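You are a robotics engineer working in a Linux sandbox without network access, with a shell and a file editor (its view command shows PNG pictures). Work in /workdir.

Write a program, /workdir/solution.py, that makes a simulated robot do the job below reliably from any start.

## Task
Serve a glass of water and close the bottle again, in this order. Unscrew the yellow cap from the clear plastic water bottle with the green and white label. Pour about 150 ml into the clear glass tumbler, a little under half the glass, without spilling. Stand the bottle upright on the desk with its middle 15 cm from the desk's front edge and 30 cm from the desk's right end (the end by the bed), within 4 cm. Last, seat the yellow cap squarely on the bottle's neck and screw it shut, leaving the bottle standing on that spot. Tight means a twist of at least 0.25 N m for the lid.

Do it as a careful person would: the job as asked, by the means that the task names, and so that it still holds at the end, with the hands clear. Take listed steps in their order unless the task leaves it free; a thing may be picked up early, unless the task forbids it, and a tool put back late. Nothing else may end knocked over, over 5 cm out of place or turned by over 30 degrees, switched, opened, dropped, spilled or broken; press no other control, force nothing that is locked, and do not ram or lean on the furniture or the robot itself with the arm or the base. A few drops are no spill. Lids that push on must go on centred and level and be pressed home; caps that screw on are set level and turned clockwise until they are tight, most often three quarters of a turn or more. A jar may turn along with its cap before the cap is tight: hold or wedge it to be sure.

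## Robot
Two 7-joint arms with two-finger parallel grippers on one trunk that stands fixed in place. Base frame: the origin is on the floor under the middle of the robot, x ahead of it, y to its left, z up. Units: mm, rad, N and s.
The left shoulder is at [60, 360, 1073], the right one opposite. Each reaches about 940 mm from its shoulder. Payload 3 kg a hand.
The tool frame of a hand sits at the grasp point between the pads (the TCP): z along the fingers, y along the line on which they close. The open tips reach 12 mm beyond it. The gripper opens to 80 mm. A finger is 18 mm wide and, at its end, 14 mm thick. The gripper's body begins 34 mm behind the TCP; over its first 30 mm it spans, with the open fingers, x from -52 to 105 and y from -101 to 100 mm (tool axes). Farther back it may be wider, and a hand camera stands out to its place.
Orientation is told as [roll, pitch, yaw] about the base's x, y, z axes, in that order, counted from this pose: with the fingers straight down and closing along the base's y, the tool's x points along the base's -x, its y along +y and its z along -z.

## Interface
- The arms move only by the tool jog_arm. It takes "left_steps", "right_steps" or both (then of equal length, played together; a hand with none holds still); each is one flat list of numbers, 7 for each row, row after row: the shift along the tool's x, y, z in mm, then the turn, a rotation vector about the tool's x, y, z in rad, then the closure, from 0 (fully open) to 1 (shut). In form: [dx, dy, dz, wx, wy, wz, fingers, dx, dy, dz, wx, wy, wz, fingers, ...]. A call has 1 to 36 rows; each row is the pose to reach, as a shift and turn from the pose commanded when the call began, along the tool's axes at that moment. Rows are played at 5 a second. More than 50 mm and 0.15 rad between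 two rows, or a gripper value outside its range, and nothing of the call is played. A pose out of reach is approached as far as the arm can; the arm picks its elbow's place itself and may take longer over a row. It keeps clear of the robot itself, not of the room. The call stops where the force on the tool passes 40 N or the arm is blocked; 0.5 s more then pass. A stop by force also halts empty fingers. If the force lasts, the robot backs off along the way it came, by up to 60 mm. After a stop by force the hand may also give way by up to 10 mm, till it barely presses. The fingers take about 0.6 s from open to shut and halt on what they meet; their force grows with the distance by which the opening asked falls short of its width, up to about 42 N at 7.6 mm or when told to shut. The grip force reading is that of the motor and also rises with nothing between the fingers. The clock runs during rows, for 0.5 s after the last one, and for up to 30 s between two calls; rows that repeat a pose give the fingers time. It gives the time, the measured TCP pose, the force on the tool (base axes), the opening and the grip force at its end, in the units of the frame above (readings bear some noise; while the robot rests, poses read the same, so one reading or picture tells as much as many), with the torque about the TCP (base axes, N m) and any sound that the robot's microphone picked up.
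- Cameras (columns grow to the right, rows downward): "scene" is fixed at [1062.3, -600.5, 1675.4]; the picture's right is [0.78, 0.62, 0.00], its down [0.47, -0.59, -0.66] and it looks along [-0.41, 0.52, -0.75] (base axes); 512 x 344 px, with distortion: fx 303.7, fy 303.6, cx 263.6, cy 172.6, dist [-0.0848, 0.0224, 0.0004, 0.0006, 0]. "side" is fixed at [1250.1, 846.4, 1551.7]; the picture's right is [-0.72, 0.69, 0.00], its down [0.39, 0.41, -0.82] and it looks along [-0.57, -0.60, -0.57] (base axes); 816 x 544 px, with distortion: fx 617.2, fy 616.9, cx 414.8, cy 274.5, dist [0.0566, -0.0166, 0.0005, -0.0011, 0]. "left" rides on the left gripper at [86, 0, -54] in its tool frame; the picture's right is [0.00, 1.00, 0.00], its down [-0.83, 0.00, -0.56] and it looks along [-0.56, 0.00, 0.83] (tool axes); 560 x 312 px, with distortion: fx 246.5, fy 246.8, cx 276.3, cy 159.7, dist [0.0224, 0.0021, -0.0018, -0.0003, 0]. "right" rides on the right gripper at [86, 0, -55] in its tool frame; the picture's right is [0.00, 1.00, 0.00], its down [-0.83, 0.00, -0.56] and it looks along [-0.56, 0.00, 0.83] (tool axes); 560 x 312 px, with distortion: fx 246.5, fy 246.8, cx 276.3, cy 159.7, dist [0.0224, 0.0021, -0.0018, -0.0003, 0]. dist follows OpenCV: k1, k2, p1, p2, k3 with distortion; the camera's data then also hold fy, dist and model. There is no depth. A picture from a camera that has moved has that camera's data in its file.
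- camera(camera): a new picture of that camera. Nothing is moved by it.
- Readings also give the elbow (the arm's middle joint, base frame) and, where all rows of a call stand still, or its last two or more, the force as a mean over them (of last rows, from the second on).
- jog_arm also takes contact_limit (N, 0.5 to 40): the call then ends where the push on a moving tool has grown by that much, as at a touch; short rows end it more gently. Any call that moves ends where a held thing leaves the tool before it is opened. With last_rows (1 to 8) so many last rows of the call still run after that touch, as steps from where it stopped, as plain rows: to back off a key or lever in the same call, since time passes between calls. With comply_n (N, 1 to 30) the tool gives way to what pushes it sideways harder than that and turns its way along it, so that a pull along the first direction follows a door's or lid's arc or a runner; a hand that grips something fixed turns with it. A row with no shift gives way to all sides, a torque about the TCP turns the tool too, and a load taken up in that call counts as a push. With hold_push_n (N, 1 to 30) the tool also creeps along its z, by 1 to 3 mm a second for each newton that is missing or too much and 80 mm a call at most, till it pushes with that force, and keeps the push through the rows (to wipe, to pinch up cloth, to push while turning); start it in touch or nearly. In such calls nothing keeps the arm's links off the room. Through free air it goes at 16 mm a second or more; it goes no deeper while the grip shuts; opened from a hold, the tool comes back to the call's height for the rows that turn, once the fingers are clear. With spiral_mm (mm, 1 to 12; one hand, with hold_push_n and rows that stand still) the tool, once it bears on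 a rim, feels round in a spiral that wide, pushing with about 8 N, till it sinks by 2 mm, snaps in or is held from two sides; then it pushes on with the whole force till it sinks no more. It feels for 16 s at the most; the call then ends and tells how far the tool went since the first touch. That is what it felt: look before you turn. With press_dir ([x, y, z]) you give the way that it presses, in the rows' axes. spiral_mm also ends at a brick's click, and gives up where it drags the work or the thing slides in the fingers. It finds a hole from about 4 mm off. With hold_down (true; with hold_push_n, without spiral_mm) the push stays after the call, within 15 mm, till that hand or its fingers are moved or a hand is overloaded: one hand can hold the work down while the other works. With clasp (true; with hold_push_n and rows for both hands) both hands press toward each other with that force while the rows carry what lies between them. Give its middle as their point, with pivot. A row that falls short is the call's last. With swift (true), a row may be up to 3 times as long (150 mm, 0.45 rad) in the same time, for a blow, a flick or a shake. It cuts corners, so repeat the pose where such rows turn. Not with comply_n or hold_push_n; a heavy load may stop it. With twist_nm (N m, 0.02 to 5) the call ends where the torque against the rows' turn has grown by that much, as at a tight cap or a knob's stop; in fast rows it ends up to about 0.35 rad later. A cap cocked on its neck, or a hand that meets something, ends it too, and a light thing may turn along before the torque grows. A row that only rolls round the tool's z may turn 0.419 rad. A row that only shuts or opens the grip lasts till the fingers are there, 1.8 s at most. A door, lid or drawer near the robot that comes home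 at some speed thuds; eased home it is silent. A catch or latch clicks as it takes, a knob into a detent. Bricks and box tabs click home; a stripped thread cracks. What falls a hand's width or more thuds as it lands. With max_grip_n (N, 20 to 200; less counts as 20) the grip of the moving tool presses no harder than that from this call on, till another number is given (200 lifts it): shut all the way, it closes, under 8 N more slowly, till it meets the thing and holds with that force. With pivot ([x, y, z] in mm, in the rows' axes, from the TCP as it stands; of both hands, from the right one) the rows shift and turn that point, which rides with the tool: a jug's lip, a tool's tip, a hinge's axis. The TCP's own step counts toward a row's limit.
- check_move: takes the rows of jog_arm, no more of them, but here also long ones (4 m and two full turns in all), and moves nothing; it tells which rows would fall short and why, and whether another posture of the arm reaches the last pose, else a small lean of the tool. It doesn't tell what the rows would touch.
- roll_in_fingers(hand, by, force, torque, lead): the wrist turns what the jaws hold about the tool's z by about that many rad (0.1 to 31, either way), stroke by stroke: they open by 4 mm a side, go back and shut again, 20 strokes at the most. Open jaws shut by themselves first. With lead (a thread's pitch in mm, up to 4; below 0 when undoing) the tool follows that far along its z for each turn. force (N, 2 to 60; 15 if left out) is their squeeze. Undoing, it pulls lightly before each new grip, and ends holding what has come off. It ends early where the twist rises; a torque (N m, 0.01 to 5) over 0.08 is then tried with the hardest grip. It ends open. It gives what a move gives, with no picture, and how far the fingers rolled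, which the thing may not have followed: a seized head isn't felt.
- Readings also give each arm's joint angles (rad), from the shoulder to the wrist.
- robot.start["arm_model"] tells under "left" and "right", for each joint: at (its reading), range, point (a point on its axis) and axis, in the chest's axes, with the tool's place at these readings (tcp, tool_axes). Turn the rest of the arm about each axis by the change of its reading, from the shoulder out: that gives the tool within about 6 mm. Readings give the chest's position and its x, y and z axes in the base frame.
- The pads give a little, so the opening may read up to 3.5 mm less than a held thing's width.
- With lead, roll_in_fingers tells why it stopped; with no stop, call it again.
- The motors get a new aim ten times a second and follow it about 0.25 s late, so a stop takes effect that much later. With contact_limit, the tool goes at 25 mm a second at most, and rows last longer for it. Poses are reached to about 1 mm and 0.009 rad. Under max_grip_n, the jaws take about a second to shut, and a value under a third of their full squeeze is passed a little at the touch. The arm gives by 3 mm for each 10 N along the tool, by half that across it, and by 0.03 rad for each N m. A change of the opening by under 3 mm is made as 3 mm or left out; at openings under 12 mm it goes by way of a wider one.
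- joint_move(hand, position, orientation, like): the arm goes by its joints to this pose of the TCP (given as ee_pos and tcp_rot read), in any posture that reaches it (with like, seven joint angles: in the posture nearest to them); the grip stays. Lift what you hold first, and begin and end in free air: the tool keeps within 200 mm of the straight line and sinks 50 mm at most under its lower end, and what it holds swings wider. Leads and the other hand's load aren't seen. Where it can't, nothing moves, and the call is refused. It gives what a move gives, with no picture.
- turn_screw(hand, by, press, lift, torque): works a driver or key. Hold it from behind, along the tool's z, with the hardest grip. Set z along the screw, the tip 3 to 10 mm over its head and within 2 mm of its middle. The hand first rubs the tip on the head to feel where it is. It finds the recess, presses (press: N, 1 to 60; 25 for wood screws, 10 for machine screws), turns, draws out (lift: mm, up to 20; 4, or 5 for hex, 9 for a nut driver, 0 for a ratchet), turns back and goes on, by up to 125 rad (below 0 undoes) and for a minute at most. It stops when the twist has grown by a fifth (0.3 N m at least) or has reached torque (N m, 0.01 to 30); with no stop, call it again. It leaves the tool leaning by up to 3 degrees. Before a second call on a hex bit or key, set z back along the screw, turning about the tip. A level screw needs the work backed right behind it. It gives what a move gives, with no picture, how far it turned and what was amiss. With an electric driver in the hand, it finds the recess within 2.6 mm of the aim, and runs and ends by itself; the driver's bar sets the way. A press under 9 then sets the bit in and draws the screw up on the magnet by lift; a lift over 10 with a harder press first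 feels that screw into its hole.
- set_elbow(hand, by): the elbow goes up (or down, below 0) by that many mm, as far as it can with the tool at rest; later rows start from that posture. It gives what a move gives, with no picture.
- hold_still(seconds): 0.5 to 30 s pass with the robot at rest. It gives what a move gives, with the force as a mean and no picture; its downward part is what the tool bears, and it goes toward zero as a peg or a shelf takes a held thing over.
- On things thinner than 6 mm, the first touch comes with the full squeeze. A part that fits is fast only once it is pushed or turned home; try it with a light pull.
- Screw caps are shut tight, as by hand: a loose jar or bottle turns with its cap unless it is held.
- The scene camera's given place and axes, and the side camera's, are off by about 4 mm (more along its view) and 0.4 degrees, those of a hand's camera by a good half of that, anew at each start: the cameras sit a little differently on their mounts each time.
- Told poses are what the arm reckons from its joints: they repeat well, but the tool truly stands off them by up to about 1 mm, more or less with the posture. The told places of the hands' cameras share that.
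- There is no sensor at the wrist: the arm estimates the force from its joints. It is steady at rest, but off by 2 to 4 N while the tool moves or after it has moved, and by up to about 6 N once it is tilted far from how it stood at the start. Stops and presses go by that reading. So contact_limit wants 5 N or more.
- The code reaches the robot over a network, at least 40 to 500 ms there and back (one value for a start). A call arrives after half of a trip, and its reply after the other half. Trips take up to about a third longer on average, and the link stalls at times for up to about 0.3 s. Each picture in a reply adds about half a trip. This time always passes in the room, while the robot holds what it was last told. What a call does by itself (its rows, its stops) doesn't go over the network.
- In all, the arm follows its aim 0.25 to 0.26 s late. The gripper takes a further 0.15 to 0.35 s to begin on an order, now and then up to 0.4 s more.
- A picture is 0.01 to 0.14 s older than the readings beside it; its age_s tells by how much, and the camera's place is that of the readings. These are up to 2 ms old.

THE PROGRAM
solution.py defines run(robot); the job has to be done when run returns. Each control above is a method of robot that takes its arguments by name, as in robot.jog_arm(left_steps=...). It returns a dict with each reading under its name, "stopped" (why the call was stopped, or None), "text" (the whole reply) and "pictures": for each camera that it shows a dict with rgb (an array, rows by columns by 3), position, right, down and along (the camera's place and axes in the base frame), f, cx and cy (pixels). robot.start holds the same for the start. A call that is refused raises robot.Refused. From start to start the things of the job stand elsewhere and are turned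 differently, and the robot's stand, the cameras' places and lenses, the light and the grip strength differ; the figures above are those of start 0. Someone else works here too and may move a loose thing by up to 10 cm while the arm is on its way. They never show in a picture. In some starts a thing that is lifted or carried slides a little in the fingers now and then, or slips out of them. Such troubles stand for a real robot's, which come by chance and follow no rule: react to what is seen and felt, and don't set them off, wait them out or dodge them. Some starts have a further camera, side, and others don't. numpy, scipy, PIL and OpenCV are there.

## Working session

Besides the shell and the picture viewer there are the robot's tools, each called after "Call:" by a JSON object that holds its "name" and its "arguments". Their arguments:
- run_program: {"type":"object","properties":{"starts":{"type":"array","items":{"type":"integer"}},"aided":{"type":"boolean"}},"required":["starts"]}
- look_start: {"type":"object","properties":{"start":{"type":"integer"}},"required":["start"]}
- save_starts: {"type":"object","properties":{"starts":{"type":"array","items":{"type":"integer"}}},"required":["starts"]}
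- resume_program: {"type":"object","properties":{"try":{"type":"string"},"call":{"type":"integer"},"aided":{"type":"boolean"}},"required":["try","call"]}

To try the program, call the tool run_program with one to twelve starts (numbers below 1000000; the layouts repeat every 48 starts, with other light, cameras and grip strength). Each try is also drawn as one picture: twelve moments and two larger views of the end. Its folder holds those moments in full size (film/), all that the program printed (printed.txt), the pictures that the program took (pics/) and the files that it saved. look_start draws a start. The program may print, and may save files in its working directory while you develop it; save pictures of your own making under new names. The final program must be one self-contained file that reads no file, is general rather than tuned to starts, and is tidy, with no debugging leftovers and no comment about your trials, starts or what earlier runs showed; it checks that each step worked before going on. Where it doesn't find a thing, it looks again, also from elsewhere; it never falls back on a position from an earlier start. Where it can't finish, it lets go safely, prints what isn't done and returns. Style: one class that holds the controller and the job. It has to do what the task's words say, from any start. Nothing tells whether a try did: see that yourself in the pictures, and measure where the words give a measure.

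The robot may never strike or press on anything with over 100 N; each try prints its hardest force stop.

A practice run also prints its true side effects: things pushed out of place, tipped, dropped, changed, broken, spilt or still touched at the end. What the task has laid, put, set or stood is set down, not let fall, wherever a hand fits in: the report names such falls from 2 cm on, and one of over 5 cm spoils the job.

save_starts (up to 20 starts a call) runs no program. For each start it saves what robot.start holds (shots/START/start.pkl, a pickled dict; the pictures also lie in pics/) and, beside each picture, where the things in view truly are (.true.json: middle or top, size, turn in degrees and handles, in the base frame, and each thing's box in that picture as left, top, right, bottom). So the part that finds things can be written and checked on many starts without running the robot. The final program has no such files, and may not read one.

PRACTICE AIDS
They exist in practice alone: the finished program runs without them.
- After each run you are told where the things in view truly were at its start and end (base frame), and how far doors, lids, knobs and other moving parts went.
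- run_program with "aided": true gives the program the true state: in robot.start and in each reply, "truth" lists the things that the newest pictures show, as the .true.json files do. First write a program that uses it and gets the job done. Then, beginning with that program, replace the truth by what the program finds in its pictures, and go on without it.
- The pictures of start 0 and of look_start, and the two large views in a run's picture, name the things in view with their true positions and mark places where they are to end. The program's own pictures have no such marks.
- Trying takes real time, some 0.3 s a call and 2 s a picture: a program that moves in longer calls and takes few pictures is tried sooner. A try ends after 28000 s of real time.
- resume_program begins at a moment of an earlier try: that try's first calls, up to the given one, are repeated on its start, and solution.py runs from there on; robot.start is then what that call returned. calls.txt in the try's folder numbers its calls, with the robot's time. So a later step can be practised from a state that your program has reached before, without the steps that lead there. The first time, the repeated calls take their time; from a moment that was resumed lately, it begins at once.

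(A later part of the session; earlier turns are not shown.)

```bash
cd /workdir && ls && wc -l src/* && cat src/a_head.py src/b_geom.py
```

```text
_dev.py
_e1.py
_e2.py
_e3.py
_e4.py
_e5.py
_kin.py
build.py
core.py
dev1.py
kin.py
kin0.py
levels.pkl
m1.py
mk.sh
mock.py
mont.py
offl.py
p1.py
p10.py
p2.py
p3.py
p4.py
p5.py
p6.py
p7.py
p8.py
p9.py
pics
pk.py
q1.py
q2.py
runs
see0.py
shots
solution.py
src
start0
t1.py
t2.py
t3.py
t4.py
t5.py
tab.py
view
x1.py
x2.py
   79 src/a_head.py
  170 src/b_geom.py
   96 src/c_ctrl.py
  255 src/d_plan.py
  172 src/e_see.py
  186 src/f_job.py
  958 total
"""Serve a glass of water and close the bottle again.

The left hand holds the bottle from the side (its camera below the fingers) and pours.
The right hand turns the cap from above and keeps it meanwhile; its camera watches the desk.
All lengths are in mm and in the base frame unless a comment says otherwise.
"""
import itertools

import cv2
import numpy as np
from scipy import ndimage, optimize
from scipy.spatial.transform import Rotation, Slerp

LEFT, RIGHT = "left", "right"
UP = np.array([0.0, 0.0, 1.0])
FINGERS_DOWN = np.diag([-1.0, 1.0, -1.0])

# The job.
POUR_ML = 150.0
SPOT_FROM_CORNER = np.array([150.0, 300.0])
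SPOT_LEEWAY = 32.0
TIGHT_NM = 0.45

# The room and the things. Heights of things count from the desk top.
DESK_Z = 780.0
FREE_DEPTH = 270.0  # behind this strip along the front edge lies clutter
CLUTTER_HEIGHT = 65.0
TALL_DEPTH = 430.0  # from here on stand the computer and the monitors
GLASS_HEIGHT, GLASS_RIM, GLASS_FOOT = 92.0, 38.7, 30.6
WELL_FLOOR, WELL_RADII = 11.5, (31.0, 38.2)  # the glass's inside
LEVELS = np.arange(4, 80, 0.5)
BOTTLE_HEIGHT, BOTTLE_RADIUS, MOUTH_RADIUS = 213.0, 32.0, 12.0
LABEL_BOTTOM = 55.0
RING_BOTTOM, RING_TOP = 199.3, 202.7  # the yellow ring that stays on the neck
CAP_TOP, CAP_HEIGHT, CAP_RADIUS = 216.5, 13.0, 15.8
THREAD_PITCH = 3.0

# How the things are held. The open bottle buckles in a hard grip.
HOLD_HEIGHT, HOLD_SHORT, HOLD_PITCH = 132.0, 3.0, 0.14
BOTTLE_GRIP_N, CAP_GRIP_N = 20, 30
CAP_HOLD_HEIGHT = 213.5
LOW_LIFT, HIGH_LIFT = 20.0, 115.0

# Balls (x, y, z, radius) that fill the bottle, the hand and the arm's links, each in its own axes.
BOTTLE_BALLS = np.array(
    [(0, 0, z, 32) for z in (32, 60, 88, 112, 132)] + [(0, 0, 160, 25), (0, 0, 180, 18), (0, 0, 199, 17)]
    + [(22 * np.cos(a), 22 * np.sin(a), 9, 9) for a in np.arange(8) * np.pi / 4], float)
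HAND_BALLS = np.array(
    [(x, y, z, 10) for x, z in ((-13, -44), (13, -44), (-22, -85), (22, -85)) for y in np.linspace(-91, 91, 7)]
    + [(0, y, z, 11) for y, z in ((-45, 1), (45, 1), (-55, -22), (55, -22))]
    + [(86, 0, -62, 24), (56, 0, -86, 12), (-34, 0, -60, 22), (0, 0, -122, 45), (0, 0, -165, 45), (0, 0, -215, 46)],
    float)
WRIST_BALLS = np.array([(0, -5, 0, 50), (-50, 0, 5, 45)], float)
FOREARM_BALLS = np.array([(0, 0, -380, 85), (0, 0, -300, 60), (0, 0, -230, 58), (0, 40, -180, 45), (0, 75, -120, 38),
                          (0, 80, -60, 38), (0, 75, 0, 55), (0, 30, 0, 55)], float)


class WaterServer:
    """Holds the controller and the job."""

    def __init__(self, robot):
        self.robot = robot
        self.state = {}
        self.commanded = {}
        self.take_reply(robot.start, resync=(LEFT, RIGHT))
        self.closure = {LEFT: 0.0, RIGHT: 0.0}
        models, chest = robot.start["arm_model"], np.array(robot.start["chest position"])
        self.shoulder = {hand: chest + model["point"][0] for hand, model in models.items()}
        self.handedness = {hand: np.sign(model["axis"][0][2]) for hand, model in models.items()}
        self.limits = np.array(models[LEFT]["range"])
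        self.corner = None  # the desk's front right corner
        self.glass = None
        self.bottle = None
        self.cap = None  # where it lies on the desk
        self.heading = None  # the way the left fingers point while they hold the upright bottle
        self.holding = False
        self.slide = 0.0  # how far the bottle has sunk in the fingers
        self.poured = 0.0

    # ---------------------------------------------------------------- geometry

    @staticmethod
    def turn(axis, angle):
        """Rotation matrices about the x (0), y (1) or z (2) axis."""
        angle = np.asarray(angle, float)
        matrix = np.zeros(angle.shape + (3, 3))
        i, j = (axis + 1) % 3, (axis + 2) % 3
        matrix[..., axis, axis] = 1
        matrix[..., i, i] = matrix[..., j, j] = np.cos(angle)
        matrix[..., j, i] = np.sin(angle)
        matrix[..., i, j] = -np.sin(angle)
        return matrix

    @staticmethod
    def way(angle):
        return np.stack([np.cos(angle), np.sin(angle)], -1)

    @staticmethod
    def bearing(vector):
        return np.arctan2(vector[..., 1], vector[..., 0])

    @staticmethod
    def wrap(angle):
        return (angle + np.pi) % (2 * np.pi) - np.pi

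    @staticmethod
    def at_height(place, height):
        """Points that lie so high over these places on the desk."""
        x, y, z = np.broadcast_arrays(place[..., 0], place[..., 1], DESK_Z + np.asarray(height, float))
        return np.stack([x, y, z], -1)

    @staticmethod
    def placed(balls, origin, axes):
        centres = origin[..., None, :] + balls[:, :3] @ np.swapaxes(axes, -1, -2)
        return np.concatenate([centres, np.broadcast_to(balls[:, 3:], centres.shape[:-1] + (1,))], -1)

    @staticmethod
    def line(start, end, steps):
        """Poses on the straight way between two poses, without the first."""
        share = np.arange(1, steps + 1)[:, None] / steps
        swing = Rotation.from_matrix(end[1] @ start[1].T).as_rotvec()
        return start[0] + share * (end[0] - start[0]), Rotation.from_rotvec(share * swing).as_matrix() @ start[1]

    @staticmethod
    def polyline(corners, count):
        """Evenly spaced points on the way through these corners, and its length."""
        corners = np.array(corners)
        run = np.append(0, np.cumsum(np.linalg.norm(np.diff(corners, axis=0), axis=1) + 1e-6))
        return np.stack([np.interp(np.linspace(0, run[-1], count), run, c) for c in corners.T], -1), run[-1]

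    def chain(self, poses, steps):
        parts = [self.line(a, b, steps) for a, b in zip(poses, poses[1:])]
        return np.concatenate([part[0] for part in parts]), np.concatenate([part[1] for part in parts])

    def from_above(self, yaw, lean=0.0):
        """Tool axes with the fingers down, leaning towards the way the hand's camera looks."""
        return self.turn(2, yaw) @ self.turn(1, -np.asarray(lean)) @ FINGERS_DOWN

    def hold_pose(self, foot, axes):
        """The left tool's pose for a held bottle with this foot and these axes (x: heading, z: to the mouth)."""
        grip = np.array([-HOLD_SHORT, 0.0, HOLD_HEIGHT + self.slide])
        return foot + axes @ grip, axes @ self.turn(1, np.pi / 2 + HOLD_PITCH)

    def held_bottle(self, position, axes):
        """The foot and the axes of the bottle that the left tool holds in this pose."""
        axes = axes @ self.turn(1, -np.pi / 2 - HOLD_PITCH)
        return position - axes @ np.array([-HOLD_SHORT, 0.0, HOLD_HEIGHT + self.slide]), axes

    def upright_pose(self, place, heading, lift=0.0):
        return self.hold_pose(self.at_height(place, lift), self.turn(2, heading))

    # ---------------------------------------------------------------- the arms' model

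    def links(self, hand, joints):
        """The links' axes, and the places of elbow, wrist and tool, at these joint angles."""
        axes, frame = [], np.eye(3)
        for i in range(7):
            step = self.turn(1, joints[..., i]) if i % 2 else self.turn(2, self.handedness[hand] * joints[..., i])
            frame = frame @ step
            axes.append(frame)
        elbow = self.shoulder[hand] + axes[2] @ [82.5, 0, 316]
        wrist = elbow + axes[3] @ [-82.5, 0, 384]
        return axes, elbow, wrist, wrist + axes[5] @ [-88, 0, 207]

    def arm_balls(self, hand, joints):
        axes, _, wrist, tool = self.links(hand, joints)
        return np.concatenate([self.placed(HAND_BALLS, tool, axes[6]), self.placed(WRIST_BALLS, wrist, axes[5]),
                               self.placed(FOREARM_BALLS, wrist, axes[4])], -2)

    def follow(self, hand, joints, positions, axes):
        """Predicts the postures along several paths, which the arm takes by the least change of its joints.

        Returns the postures and, for each, by how much the tool misses its pose.
        """
        low, high = self.limits[:, 0] + 0.04, self.limits[:, 1] - 0.04
        low[3] = 0.6  # just short of the stretched elbow
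        joints = np.broadcast_to(joints, (len(positions), 7))
        postures, misses = [], []
        for k in range(positions.shape[1]):
            for _ in range(4):
                frames, elbow, wrist, tool = self.links(hand, joints)
                shift = positions[:, k] - tool
                swing = Rotation.from_matrix(axes[:, k] @ np.swapaxes(frames[6], 1, 2)).as_rotvec()
                miss = np.linalg.norm(shift, axis=1) + 200 * np.linalg.norm(swing, axis=1)
                if miss.max() < 0.3:
                    break
                hinges = np.stack([frame[..., 1] if i % 2 else self.handedness[hand] * frame[..., 2]
                                   for i, frame in enumerate(frames)], 1)
                pivots = np.stack(np.broadcast_arrays(*[self.shoulder[hand]] * 3, elbow, wrist, wrist, tool), 1)
                rows = np.concatenate([np.cross(hinges, tool[:, None] - pivots) / 1000, hinges], 2)
                error = np.concatenate([shift / 1000, swing], 1)[..., None]
                for _ in range(2):
                    change = (rows @ np.linalg.solve(np.swapaxes(rows, 1, 2) @ rows + 2e-5 * np.eye(6), error))[..., 0]
                    stuck = ((joints <= low) & (change < 0)) | ((joints >= high) & (change > 0))
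                    rows = rows * ~stuck[..., None]
                change /= np.maximum(1, np.abs(change).max(1, keepdims=True) / 0.35)
                joints = np.clip(joints + change, low, high)
            postures.append(joints)
            misses.append(miss)
        return np.stack(postures, 1), np.stack(misses, 1)

    def side_posture(self, side, position, axes):
        """A left-arm posture for a level hand, its wrist above the hand and bent to one side (+1 or -1)."""
        seed = np.array([0.0, 0.7, 0.0, 1.9, 2.2 * side, 1.0, -2.9])
        seed[0] = -self.bearing(position - self.shoulder[LEFT])
        frames, _, _, tool = self.links(LEFT, seed)
        path = self.line((tool, frames[6]), (position, axes), 8)
        return self.follow(LEFT, seed, path[0][None], path[1][None])[0][0, -1]

    # ---------------------------------------------------------------- clearances

    def floor_under(self, balls):
        """The height of the desk, or of what may stand on it, under these balls."""
        depth = balls[..., 0] + 0.7 * balls[..., 3] - self.corner[0]
        floor = np.where(depth > -40, DESK_Z, 0.0)
        return floor + CLUTTER_HEIGHT * np.clip((depth - FREE_DEPTH) / 60, 0, 1) + 500 * (depth > TALL_DEPTH)

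    def gap_to_desk(self, balls):
        return (balls[..., 2] - balls[..., 3] - self.floor_under(balls)).min(-1)

    @staticmethod
    def gap_to_column(balls, place, radius, height):
        beside = np.linalg.norm(balls[..., :2] - place, axis=-1) - radius
        above = balls[..., 2] - DESK_Z - height
        distance = np.hypot(np.maximum(beside, 0), np.maximum(above, 0)) + np.minimum(np.maximum(beside, above), 0)
        return (distance - balls[..., 3]).min(-1)

    def gap_to_glass(self, balls):
        return self.gap_to_column(balls, self.glass, GLASS_RIM + 1, GLASS_HEIGHT)

    @staticmethod
    def gap_between(balls, others):
        centres, other_centres = balls[..., :3], others[:, :3]
        squares = (centres ** 2).sum(-1)[..., None] - 2 * centres @ other_centres.T + (other_centres ** 2).sum(-1)
        return (np.sqrt(np.maximum(squares, 0)) - balls[..., 3:] - others[:, 3]).min((-1, -2))

    def rate(self, hand, joints, positions, axes, loaded=False, avoid=None):
        """How much room several paths leave the arm (below 0: none), and the postures along them."""
        postures, misses = self.follow(hand, joints, positions, axes)
        balls = self.arm_balls(hand, postures)
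        room = np.minimum(self.gap_to_desk(balls), self.gap_to_glass(balls))
        if loaded:
            room = np.minimum(room, self.gap_to_glass(self.placed(BOTTLE_BALLS, *self.held_bottle(positions, axes))))
        if avoid is not None:
            room = np.minimum(room, [self.gap_between(path, avoid) - 10 for path in balls])
        to_limit = np.minimum(postures - self.limits[:, 0], self.limits[:, 1] - postures).min(-1)
        ease = np.minimum(6 + 60 * to_limit, 6 + 60 * (postures[..., 3] - 0.6))
        return np.minimum(np.minimum(room, ease), 40 - 25 * misses).min(1), postures
```

```bash
cd /workdir && cat src/c_ctrl.py src/d_plan.py
```

```text
    # ---------------------------------------------------------------- the controller

    def take_reply(self, reply, resync=()):
        self.state.update({name: value for name, value in reply.items() if name != "pictures"})
        for hand in resync:
            self.commanded[hand] = self.pose(hand)
        return reply

    def pose(self, hand):
        axes = Rotation.from_euler("xyz", self.state[hand + "_tcp_rot"]).as_matrix() @ FINGERS_DOWN
        return np.array(self.state[hand + "_ee_pos"], float), axes

    def joints(self, hand):
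        return np.array(self.state[hand + "_joint angles"], float)

    def opening(self, hand):
        return self.state[hand + "_grip_width"]

    def play(self, hand, positions, axes, **options):
        """Jogs the tool through these poses. Returns why it was stopped, or None."""
        for first in range(0, len(positions), 36):
            origin, frame = self.commanded[hand]
            part, part_axes = positions[first:first + 36], axes[first:first + 36]
            rows = np.column_stack([(part - origin) @ frame, Rotation.from_matrix(frame.T @ part_axes).as_rotvec(),
                                    np.full(len(part), self.closure[hand])])
            reply = self.take_reply(self.robot.jog_arm(**{hand + "_steps": rows.ravel().tolist()}, **options))
            self.commanded[hand] = part[-1], part_axes[-1]
            if reply["stopped"] or np.linalg.norm(self.pose(hand)[0] - part[-1]) > 5:
                self.commanded[hand] = self.pose(hand)
            if reply["stopped"]:
                return reply["stopped"]
        return None

    def move(self, hand, *poses, speed=180.0, turn_speed=0.6, **options):
        """Moves on straight lines through these poses (mm/s, rad/s). Returns why it was stopped, or None."""
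        poses = [self.commanded[hand], *poses]
        parts = []
        for start, end in zip(poses, poses[1:]):
            seconds = max(np.linalg.norm(end[0] - start[0]) / speed,
                          Rotation.from_matrix(end[1] @ start[1].T).magnitude() / turn_speed)
            parts.append(self.line(start, end, max(1, int(np.ceil(5 * seconds - 0.01)))))
        return self.play(hand, *(np.concatenate(column) for column in zip(*parts)), **options)

    def shift(self, hand, offset, **options):
        position, axes = self.commanded[hand]
        return self.move(hand, (position + offset, axes), **options)

    def travel(self, hand, *poses, **options):
        """A move through free air, which has to arrive."""
        stopped = self.move(hand, *poses, **options)
        if stopped or np.linalg.norm(self.pose(hand)[0] - poses[-1][0]) > 8:
            raise RuntimeError(f"the {hand} hand did not arrive ({stopped or 'out of reach'})")

    def glide(self, hand, positions, axes, speed, turn_speed):
        """Moves along a path (mm/s, rad/s), starting and stopping gently. Returns why it was stopped, or None."""
        turns = Rotation.from_matrix(axes)
        spans = np.maximum(np.linalg.norm(np.diff(positions, axis=0), axis=1) / speed,
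                           (turns[1:] * turns[:-1].inv()).magnitude() / turn_speed)
        times = np.append(0, np.cumsum(spans + 1e-4))
        steps = int(np.ceil(5 * times[-1])) + 2
        paces = np.minimum(np.minimum(np.arange(1, steps + 1), np.arange(steps, 0, -1)), 3)
        at = np.minimum(np.cumsum(paces) / paces.sum(), 1) * times[-1]
        return self.play(hand, np.stack([np.interp(at, times, column) for column in positions.T], -1),
                         Slerp(times, turns)(at).as_matrix())

    def grip(self, hand, closure, force=None):
        self.closure[hand] = closure
        options = {} if force is None else {"max_grip_n": force}
        self.take_reply(self.robot.jog_arm(**{hand + "_steps": [0.0] * 6 + [closure]}, **options))
        return self.opening(hand)

    def swing(self, hand, pose, posture):
        """Goes to a pose in free air by the joints, into a posture like this one."""
        orientation = Rotation.from_matrix(pose[1] @ FINGERS_DOWN).as_euler("xyz")
        reply = self.robot.joint_move(hand=hand, position=pose[0].tolist(), orientation=orientation.tolist(),
                                      like=posture.tolist())
        self.take_reply(reply, resync=(hand,))
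        if reply["stopped"]:
            raise RuntimeError(f"the {hand} arm was stopped on its way ({reply['stopped']})")

    def roll(self, angle, torque, lead):
        """Turns the cap, stroke by stroke. Returns how far the fingers rolled and why they stopped."""
        reply = self.robot.roll_in_fingers(hand=RIGHT, by=angle, force=20, torque=torque, lead=lead)
        self.take_reply(reply, resync=(RIGHT,))
        self.closure[RIGHT] = 1.0 if self.holds_cap() else 1 - self.opening(RIGHT) / 80
        return abs(float(reply["fingers rolled"])), reply["stopped"] or ""

    def holds_cap(self):
        return 24 < self.opening(RIGHT) < 2 * CAP_RADIUS + 2

    def holds_bottle(self):
        return 44 < self.opening(LEFT) < 2 * BOTTLE_RADIUS + 2

    def picture(self, camera):
        return self.take_reply(self.robot.camera(camera=camera))["pictures"][camera]

    # ---------------------------------------------------------------- planning the left arm

    def heading_at(self, place, skew):
        """The heading that lies so far to the left of the line from the left shoulder to this place."""
        return self.bearing(place - self.shoulder[LEFT][:2]) + skew

    def arm_side(self):
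        return np.sign(self.joints(LEFT)[4])

    def posture_on_arrival(self, joints, places, headings, lift=LOW_LIFT):
        """The left arm's postures after it has carried the bottle to each of these places and headings."""
        frames, _, _, tool = self.links(LEFT, joints)
        start, axes = self.held_bottle(tool, frames[6])
        skew = self.wrap(self.bearing(axes[:, 0]) - self.heading_at(start[:2], 0))
        share = np.linspace(0, 1, 9)[1:]
        route = start[:2] + share[:, None] * (places[:, None] - start[:2])
        skews = skew + share * (self.wrap(headings - self.heading_at(places, 0))[:, None] - skew)
        return self.follow(LEFT, joints, *self.upright_pose(route, self.heading_at(route, skews), lift))[0][:, -1]

    def approach_poses(self, place, heading):
        """The way to the standing bottle: high up behind it, down to its height, and at it."""
        at_bottle, axes = self.upright_pose(place, heading)
        behind = at_bottle - np.append(115 * self.way(heading), -10)
        return [(behind - np.append(90 * self.way(heading), -225), axes), (behind, axes), (at_bottle, axes)]

    def plan_grasp(self, side):
        """The best heading for taking the bottle: (room, heading, first posture, last posture)."""
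        skews = np.radians(np.arange(14, 76, 6))
        headings = self.heading_at(self.bottle, -side * skews)
        ways = [self.approach_poses(self.bottle, heading) for heading in headings]
        postures = np.array([self.side_posture(side, *way[1]) for way in ways])
        rises = [self.line(way[1], way[0], 5) for way in ways]
        postures = self.follow(LEFT, postures, *map(np.array, zip(*rises)))[0][:, -1]
        room, along = self.rate(LEFT, postures, *map(np.array, zip(*[self.chain(way, 6) for way in ways])))
        best = np.argmax(np.minimum(room, 22) - 8 * np.abs(skews - 0.6))
        return room[best], headings[best], postures[best], along[best, -1]

    def plan_stand(self, joints, places, costs):
        """The best of these places, and a heading, for standing the bottle: (room, place, heading, posture)."""
        skews = -np.sign(joints[4]) * np.radians(np.arange(12, 60, 5))
        index = np.repeat(np.arange(len(places)), len(skews))
        skews, places, costs = np.tile(skews, len(places)), places[index], costs[index]
        headings = self.heading_at(places, skews)
        postures = self.posture_on_arrival(joints, places, headings)
        lifts = np.array([LOW_LIFT, LOW_LIFT / 2, 0.0, 0.0])
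        poses = self.upright_pose(places[:, None], np.repeat(headings[:, None], len(lifts), 1), lifts)
        room, along = self.rate(LEFT, postures, *poses, loaded=True)
        best = np.argmax(np.minimum(room, 10) * 3 + np.minimum(room, 22) * 0.5 - costs - 4 * np.abs(np.abs(skews) - 0.5))
        return room[best], places[best], headings[best], along[best, -1]

    def cap_in_reach(self, places, spare=0.0):
        return np.linalg.norm(places - self.shoulder[RIGHT][:2], axis=-1) < 776 - spare

    def plan_work_spot(self, joints):
        """A free place on the desk where both hands reach the bottle."""
        grid = np.array(list(itertools.product(np.arange(55, FREE_DEPTH - 40, 35), np.arange(200, 900, 35))))
        places = np.vstack([self.bottle, self.corner + grid])
        free = (self.cap_in_reach(places, 8) & (np.linalg.norm(places - self.glass, axis=1) > 115)
                & (np.linalg.norm(places - self.corner - SPOT_FROM_CORNER, axis=1) > 80))
        costs = np.linalg.norm(places[free] - self.bottle, axis=1) / 40
        return self.plan_stand(joints, places[free], costs)

    def plan_final_spot(self, joints):
        """The place nearest to the one asked for where both hands reach the bottle, clear of the glass."""
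        rings = [radius * self.way(np.arange(count) * 2 * np.pi / count)
                 for radius, count in ((0, 1), (9, 8), (17, 12), (25, 16), (SPOT_LEEWAY, 20))]
        offsets = np.concatenate(rings)
        offsets = offsets[self.cap_in_reach(self.corner + SPOT_FROM_CORNER + offsets)]
        if not len(offsets):
            raise RuntimeError("the right hand cannot reach the bottle's spot")
        return self.plan_stand(joints, self.corner + SPOT_FROM_CORNER + offsets, (offsets ** 2).sum(1) / 90)

    def pour_poses(self, plan, tilts):
        """The left tool's poses, and the lip's heights, as the bottle tips to its left towards the glass.

        The plan holds the hand's heading, the way of the tip from that heading, and how far the lip keeps
        to the hand's side of the glass's middle.
        """
        heading, veer, aside = plan
        grid = np.radians(np.arange(0, 101, 2))
        tips = self.turn(2, heading + veer) @ self.turn(1, grid) @ self.turn(2, -veer)
        lip = np.append(MOUTH_RADIUS * self.way(veer), BOTTLE_HEIGHT)
        back = np.interp(np.degrees(grid), [0, 24, 52], [92, 70, 12])
        lips = self.glass - back[:, None] * self.way(heading + veer) + aside * self.way(heading + veer + np.pi / 2)
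        feet = self.at_height(lips, 0) - tips @ lip
        balls = np.concatenate([self.placed(BOTTLE_BALLS, feet, tips),
                                self.placed(HAND_BALLS, *self.hold_pose(feet, tips))], 1)
        beside = np.maximum(np.linalg.norm(balls[..., :2] - self.glass, axis=-1) - GLASS_RIM - 1, 0)
        reach = (balls[..., 3] + 11) ** 2 - beside ** 2
        over_glass = np.where(reach > 0, DESK_Z + GLASS_HEIGHT + np.sqrt(np.abs(reach)), 0)
        heights = (np.maximum(over_glass, self.floor_under(balls) + balls[..., 3] + 16) - balls[..., 2]).max(1)
        heights = np.maximum(heights, GLASS_HEIGHT + 20)
        heights[0] = max(heights[0], BOTTLE_HEIGHT + LOW_LIFT)
        heights = (heights[None] - 110 * np.abs(grid[:, None] - grid[None])).max(1)
        feet[:, 2] += heights
        feet = np.stack([np.interp(tilts, grid, column) for column in feet.T], -1)
        tips = self.turn(2, heading + veer) @ self.turn(1, tilts) @ self.turn(2, -veer)
        return (*self.hold_pose(feet, tips), np.interp(tilts, grid, heights))

    def plan_pour(self, joints):
        """The best way to tip the bottle over the glass: (room, plan, postures)."""
        skews = -np.sign(joints[4]) * np.radians(np.arange(5, 80, 7))
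        plans = np.array([(self.heading_at(self.glass, skew), veer, aside) for skew in skews
                          for veer in np.radians([70, 80, 90]) for aside in (0, 7, 14)])
        tilts = np.radians(np.arange(0, 97, 6))
        positions, axes, heights = map(np.array, zip(*[self.pour_poses(plan, tilts) for plan in plans]))
        feet = self.held_bottle(positions[:, 0], axes[:, 0])[0]
        postures = self.posture_on_arrival(joints, feet[:, :2], plans[:, 0])
        room, along = self.rate(LEFT, postures, positions, axes, loaded=True)
        fall = heights[:, tilts > 1.25].mean(1) - GLASS_HEIGHT
        off_desk = np.maximum(self.corner[0] + 35 - feet[:, 0], 0)
        costs = fall / 8 + plans[:, 2] / 4 + 10 * np.abs(plans[:, 1] - np.radians(80)) + off_desk / 30
        best = np.argmax(3 * np.minimum(room, 10) - costs)
        return room[best], plans[best], along[best]

    def plan_route(self, place, heading):
        """The held bottle's way to a place: low over the desk and round the glass if it can, else over it."""
        start = self.held_bottle(*self.commanded[LEFT])[0]
        skew = self.wrap(self.heading - self.heading_at(start[:2], 0))
        end_skew = self.wrap(heading - self.heading_at(place, 0))
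        ring = np.concatenate([self.glass + radius * self.way(np.arange(12) * np.pi / 6) for radius in (108, 150)])
        ring = ring[ring[:, 0] < self.corner[0] + FREE_DEPTH - 25]
        detours = [[]] + [[a] for a in ring] + [[a, b] for a in ring for b in ring if 40 < np.linalg.norm(a - b) < 160]
        routes, lengths = map(np.array, zip(*[self.polyline([start[:2], *detour, place], 25)
                                              for detour in detours + [[]]]))
        lifts = np.append(np.full(len(detours), LOW_LIFT), HIGH_LIFT)
        headings = self.heading_at(routes, np.linspace(skew, end_skew, 25))
        positions, axes = self.upright_pose(routes, headings, lifts[:, None])
        room = self.rate(LEFT, self.joints(LEFT), positions, axes, loaded=True)[0]
        off_desk = np.maximum(self.corner[0] + 35 - routes[..., 0], 0).max(1)
        best = np.argmax(3 * np.minimum(room, 10) + 0.5 * np.minimum(room, 22) - lengths / 60 - lifts / 8 - off_desk / 5)
        if room[best] < 0:
            raise RuntimeError("there is no way to carry the bottle past the glass")
        return positions[best], axes[best]

    def plan_retreat(self):
        """The open left hand's way back and up, away from the standing bottle."""
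        position, axes = self.commanded[LEFT]
        back = np.append(-self.way(self.bearing(axes[:, 2])), 0)
        ways = [[(position + first * back + rise * UP, axes), (position + second * back + 130 * UP, axes),
                 (position + last * back + 230 * UP, axes)]
                for first, rise in ((15, 0), (30, 10), (60, 10)) for second in (60, 100) for last in (110, 180)]
        paths = [self.chain([(position, axes), *way], 5) for way in ways]
        room = self.rate(LEFT, self.joints(LEFT), *map(np.array, zip(*paths)))[0]
        return ways[np.argmax(np.minimum(room, 14) + 0.05 * np.arange(len(ways)))]

    def choose_side(self):
        """The side to which the left wrist is best bent for the whole job."""
        scores = {}
        for side in (1, -1):
            room, _, _, posture = self.plan_grasp(side)
            later = self.plan_pour(posture)[0], self.plan_final_spot(posture)[0]
            scores[side] = 100 * min(room, 4) + sum(min(value, 10) for value in (room, *later)) + side
        return max(scores, key=scores.get)

    # ---------------------------------------------------------------- planning the right arm

    def left_side_balls(self, postures=None):
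        """What the right arm keeps clear of: the left arm in these postures, and the bottle."""
        postures = np.atleast_2d(self.joints(LEFT) if postures is None else postures)
        balls = [self.arm_balls(LEFT, postures).reshape(-1, 4)]
        if self.holding:
            frames, _, _, tool = self.links(LEFT, postures)
            balls.append(self.placed(BOTTLE_BALLS, *self.held_bottle(tool, frames[6])).reshape(-1, 4))
        elif self.bottle is not None:
            balls.append(self.placed(BOTTLE_BALLS, self.at_height(self.bottle, 0), np.eye(3)))
        return np.concatenate(balls)

    def right_turns(self, yaw, lean, shares):
        """The right tool's axes at these shares of its way to a yaw and a lean."""
        position, axes = self.commanded[RIGHT]
        wound = self.bearing(position - self.shoulder[RIGHT]) - self.joints(RIGHT)[6]
        own_yaw = wound + self.wrap(self.bearing(axes[:, 1]) - np.pi / 2 - wound)
        own_lean = np.arctan2(axes[:2, 2] @ self.way(own_yaw), -axes[2, 2])
        return self.from_above(own_yaw + shares * (yaw - own_yaw), own_lean + shares * (lean - own_lean))

    def right_ways(self, goals):
        """For each goal (position, yaw, lean) the right hand's best way there: (room, ways, last postures)."""
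        position = self.commanded[RIGHT][0]
        home = self.shoulder[RIGHT] + [470, 60, 90]
        shares = np.array([0.1, 0.5, 0.9, 1.0])
        ways = []
        for goal, yaw, lean in goals:
            level = max(position[2], goal[2], DESK_Z + 290)
            rise, drop = np.append(position[:2], level), np.append(goal[:2], level)
            for corners in (position + shares[:, None] * (goal - position), (rise, (rise + drop) / 2, drop, goal),
                            (rise, home, drop, goal)):
                ways.append(list(zip(corners, self.right_turns(yaw, lean, shares))))
        paths = [self.chain([self.commanded[RIGHT], *way], 6) for way in ways]
        room, postures = self.rate(RIGHT, self.joints(RIGHT), *map(np.array, zip(*paths)), avoid=self.left_side_balls())
        best = 3 * np.arange(len(goals)) + np.argmax(np.minimum(room.reshape(-1, 3), 20) - [0, 1, 2], 1)
        return room[best], [ways[i] for i in best], postures[best, -1]

    def plan_cap_route(self, goal, yaws, lean=0.0):
        """The held cap's way to a point: over the desk, beside the glass, and low but for near the bottle."""
        start = self.commanded[RIGHT][0]
        shares = np.linspace(0, 1, 25)
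        vias = [(start[:2] + goal[:2]) / 2] + [np.array([self.corner[0] + depth, y]) for depth in (55, 110, 170, 230)
                                               for y in ((start[1] + goal[1]) / 2, self.glass[1])]
        paths, costs = [], []
        for via, low, (rank, yaw) in itertools.product(vias, (40, 85, 150), enumerate(yaws)):
            route, length = self.polyline([start[:2], via, goal[:2]], len(shares))
            heights = DESK_Z + low + 1.1 * np.maximum(290 - np.linalg.norm(route - self.bottle, axis=1), 0)
            heights = np.minimum(heights, max(start[2], goal[2], DESK_Z + low))
            positions = np.vstack([start, np.column_stack([route, heights]), goal])
            paths.append((positions, self.right_turns(yaw, lean, np.concatenate([[0], shares, [1]]))))
            from_edge = (route - self.corner).min(1)
            from_glass = np.linalg.norm(route - self.glass, axis=1)
            costs.append(length / 40 + low / 15 + rank + np.maximum(80 - from_edge, 0).mean() / 2
                         + np.maximum(110 - from_glass, 0).mean())
        room = self.rate(RIGHT, self.joints(RIGHT), *map(np.array, zip(*paths)), avoid=self.left_side_balls())[0]
        best = np.argmax(6 * np.minimum(room, 6) + np.minimum(room, 16) - np.array(costs))
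        if room[best] < 0:
            raise RuntimeError("there is no way to carry the cap")
        return paths[best]

    def plan_cap_rest(self):
        """A place for the cap that is well on the desk, and away from the glass, the bottle and its spot."""
        places = self.corner + np.array(list(itertools.product(np.arange(70, 170, 15), np.arange(90, 600, 15))))
        costs = (np.maximum(190 - np.linalg.norm(places - self.glass, axis=1), 0)
                 + np.maximum(190 - np.linalg.norm(places - self.bottle, axis=1), 0)
                 + np.maximum(places[:, 1] - self.corner[1] - SPOT_FROM_CORNER[1] + 170, 0)
                 + np.maximum(130 - (places - self.corner), 0).sum(1) / 3 + 200 * ~self.cap_in_reach(places, 60))
        return places[np.argmin(costs)]

    def plan_view(self, target, elevation, distance, left_postures=None, unlike=()):
        """A way to a pose from which the right camera sees a point well while the left arm takes these postures."""
        yaws, elevations, distances = np.array(list(itertools.product(
            np.radians(np.arange(-90, 181, 22.5)), elevation + np.array([-0.12, 0, 0.2]),
            distance * np.array([1, 1.3, 1.7, 2.2])))).T
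        leans = np.radians(60) - elevations  # keeps the point clear of the fingers in the picture
        axes = self.from_above(yaws, leans)
        cameras = target + distances[:, None] * np.column_stack([-np.cos(elevations)[:, None] * self.way(yaws),
                                                                 np.sin(elevations)])
        positions = cameras - axes @ [86, 0, -55]
        obstacles = self.left_side_balls(left_postures)
        rays = target + np.linspace(0.12, 1, 16)[:, None] * (cameras[:, None] - target)
        sight = self.gap_between(np.concatenate([rays, np.zeros(rays.shape[:2] + (1,))], -1), obstacles)
        costs = (12 * distances / distance + 20 * np.abs(elevations - elevation) + np.maximum(42 - sight, 0)
                 + np.linalg.norm(positions - self.commanded[RIGHT][0], axis=1) / 150)
        for camera in unlike:
            costs += np.maximum(200 - np.linalg.norm(cameras - camera, axis=1), 0) / 5
        wrists = positions - 207 * axes[..., 2]
        hands = self.placed(HAND_BALLS, positions, axes)
        possible = ((np.linalg.norm(wrists - self.shoulder[RIGHT], axis=1) < 790) & (self.gap_to_desk(hands) > 15)
                    & (self.gap_between(hands, obstacles) > 25))
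        chosen = np.flatnonzero(possible)[np.argsort(costs[possible])[:40]]
        if len(chosen):
            room, ways, postures = self.right_ways([(positions[i], yaws[i], leans[i]) for i in chosen])
            room = np.minimum(room, self.gap_between(self.arm_balls(RIGHT, postures), obstacles) - 15)
            best = np.argmax(np.where(room > 4, np.minimum(room, 12) - costs[chosen], -np.inf))
            if room[best] > 4:
                return ways[best]
        return None
```

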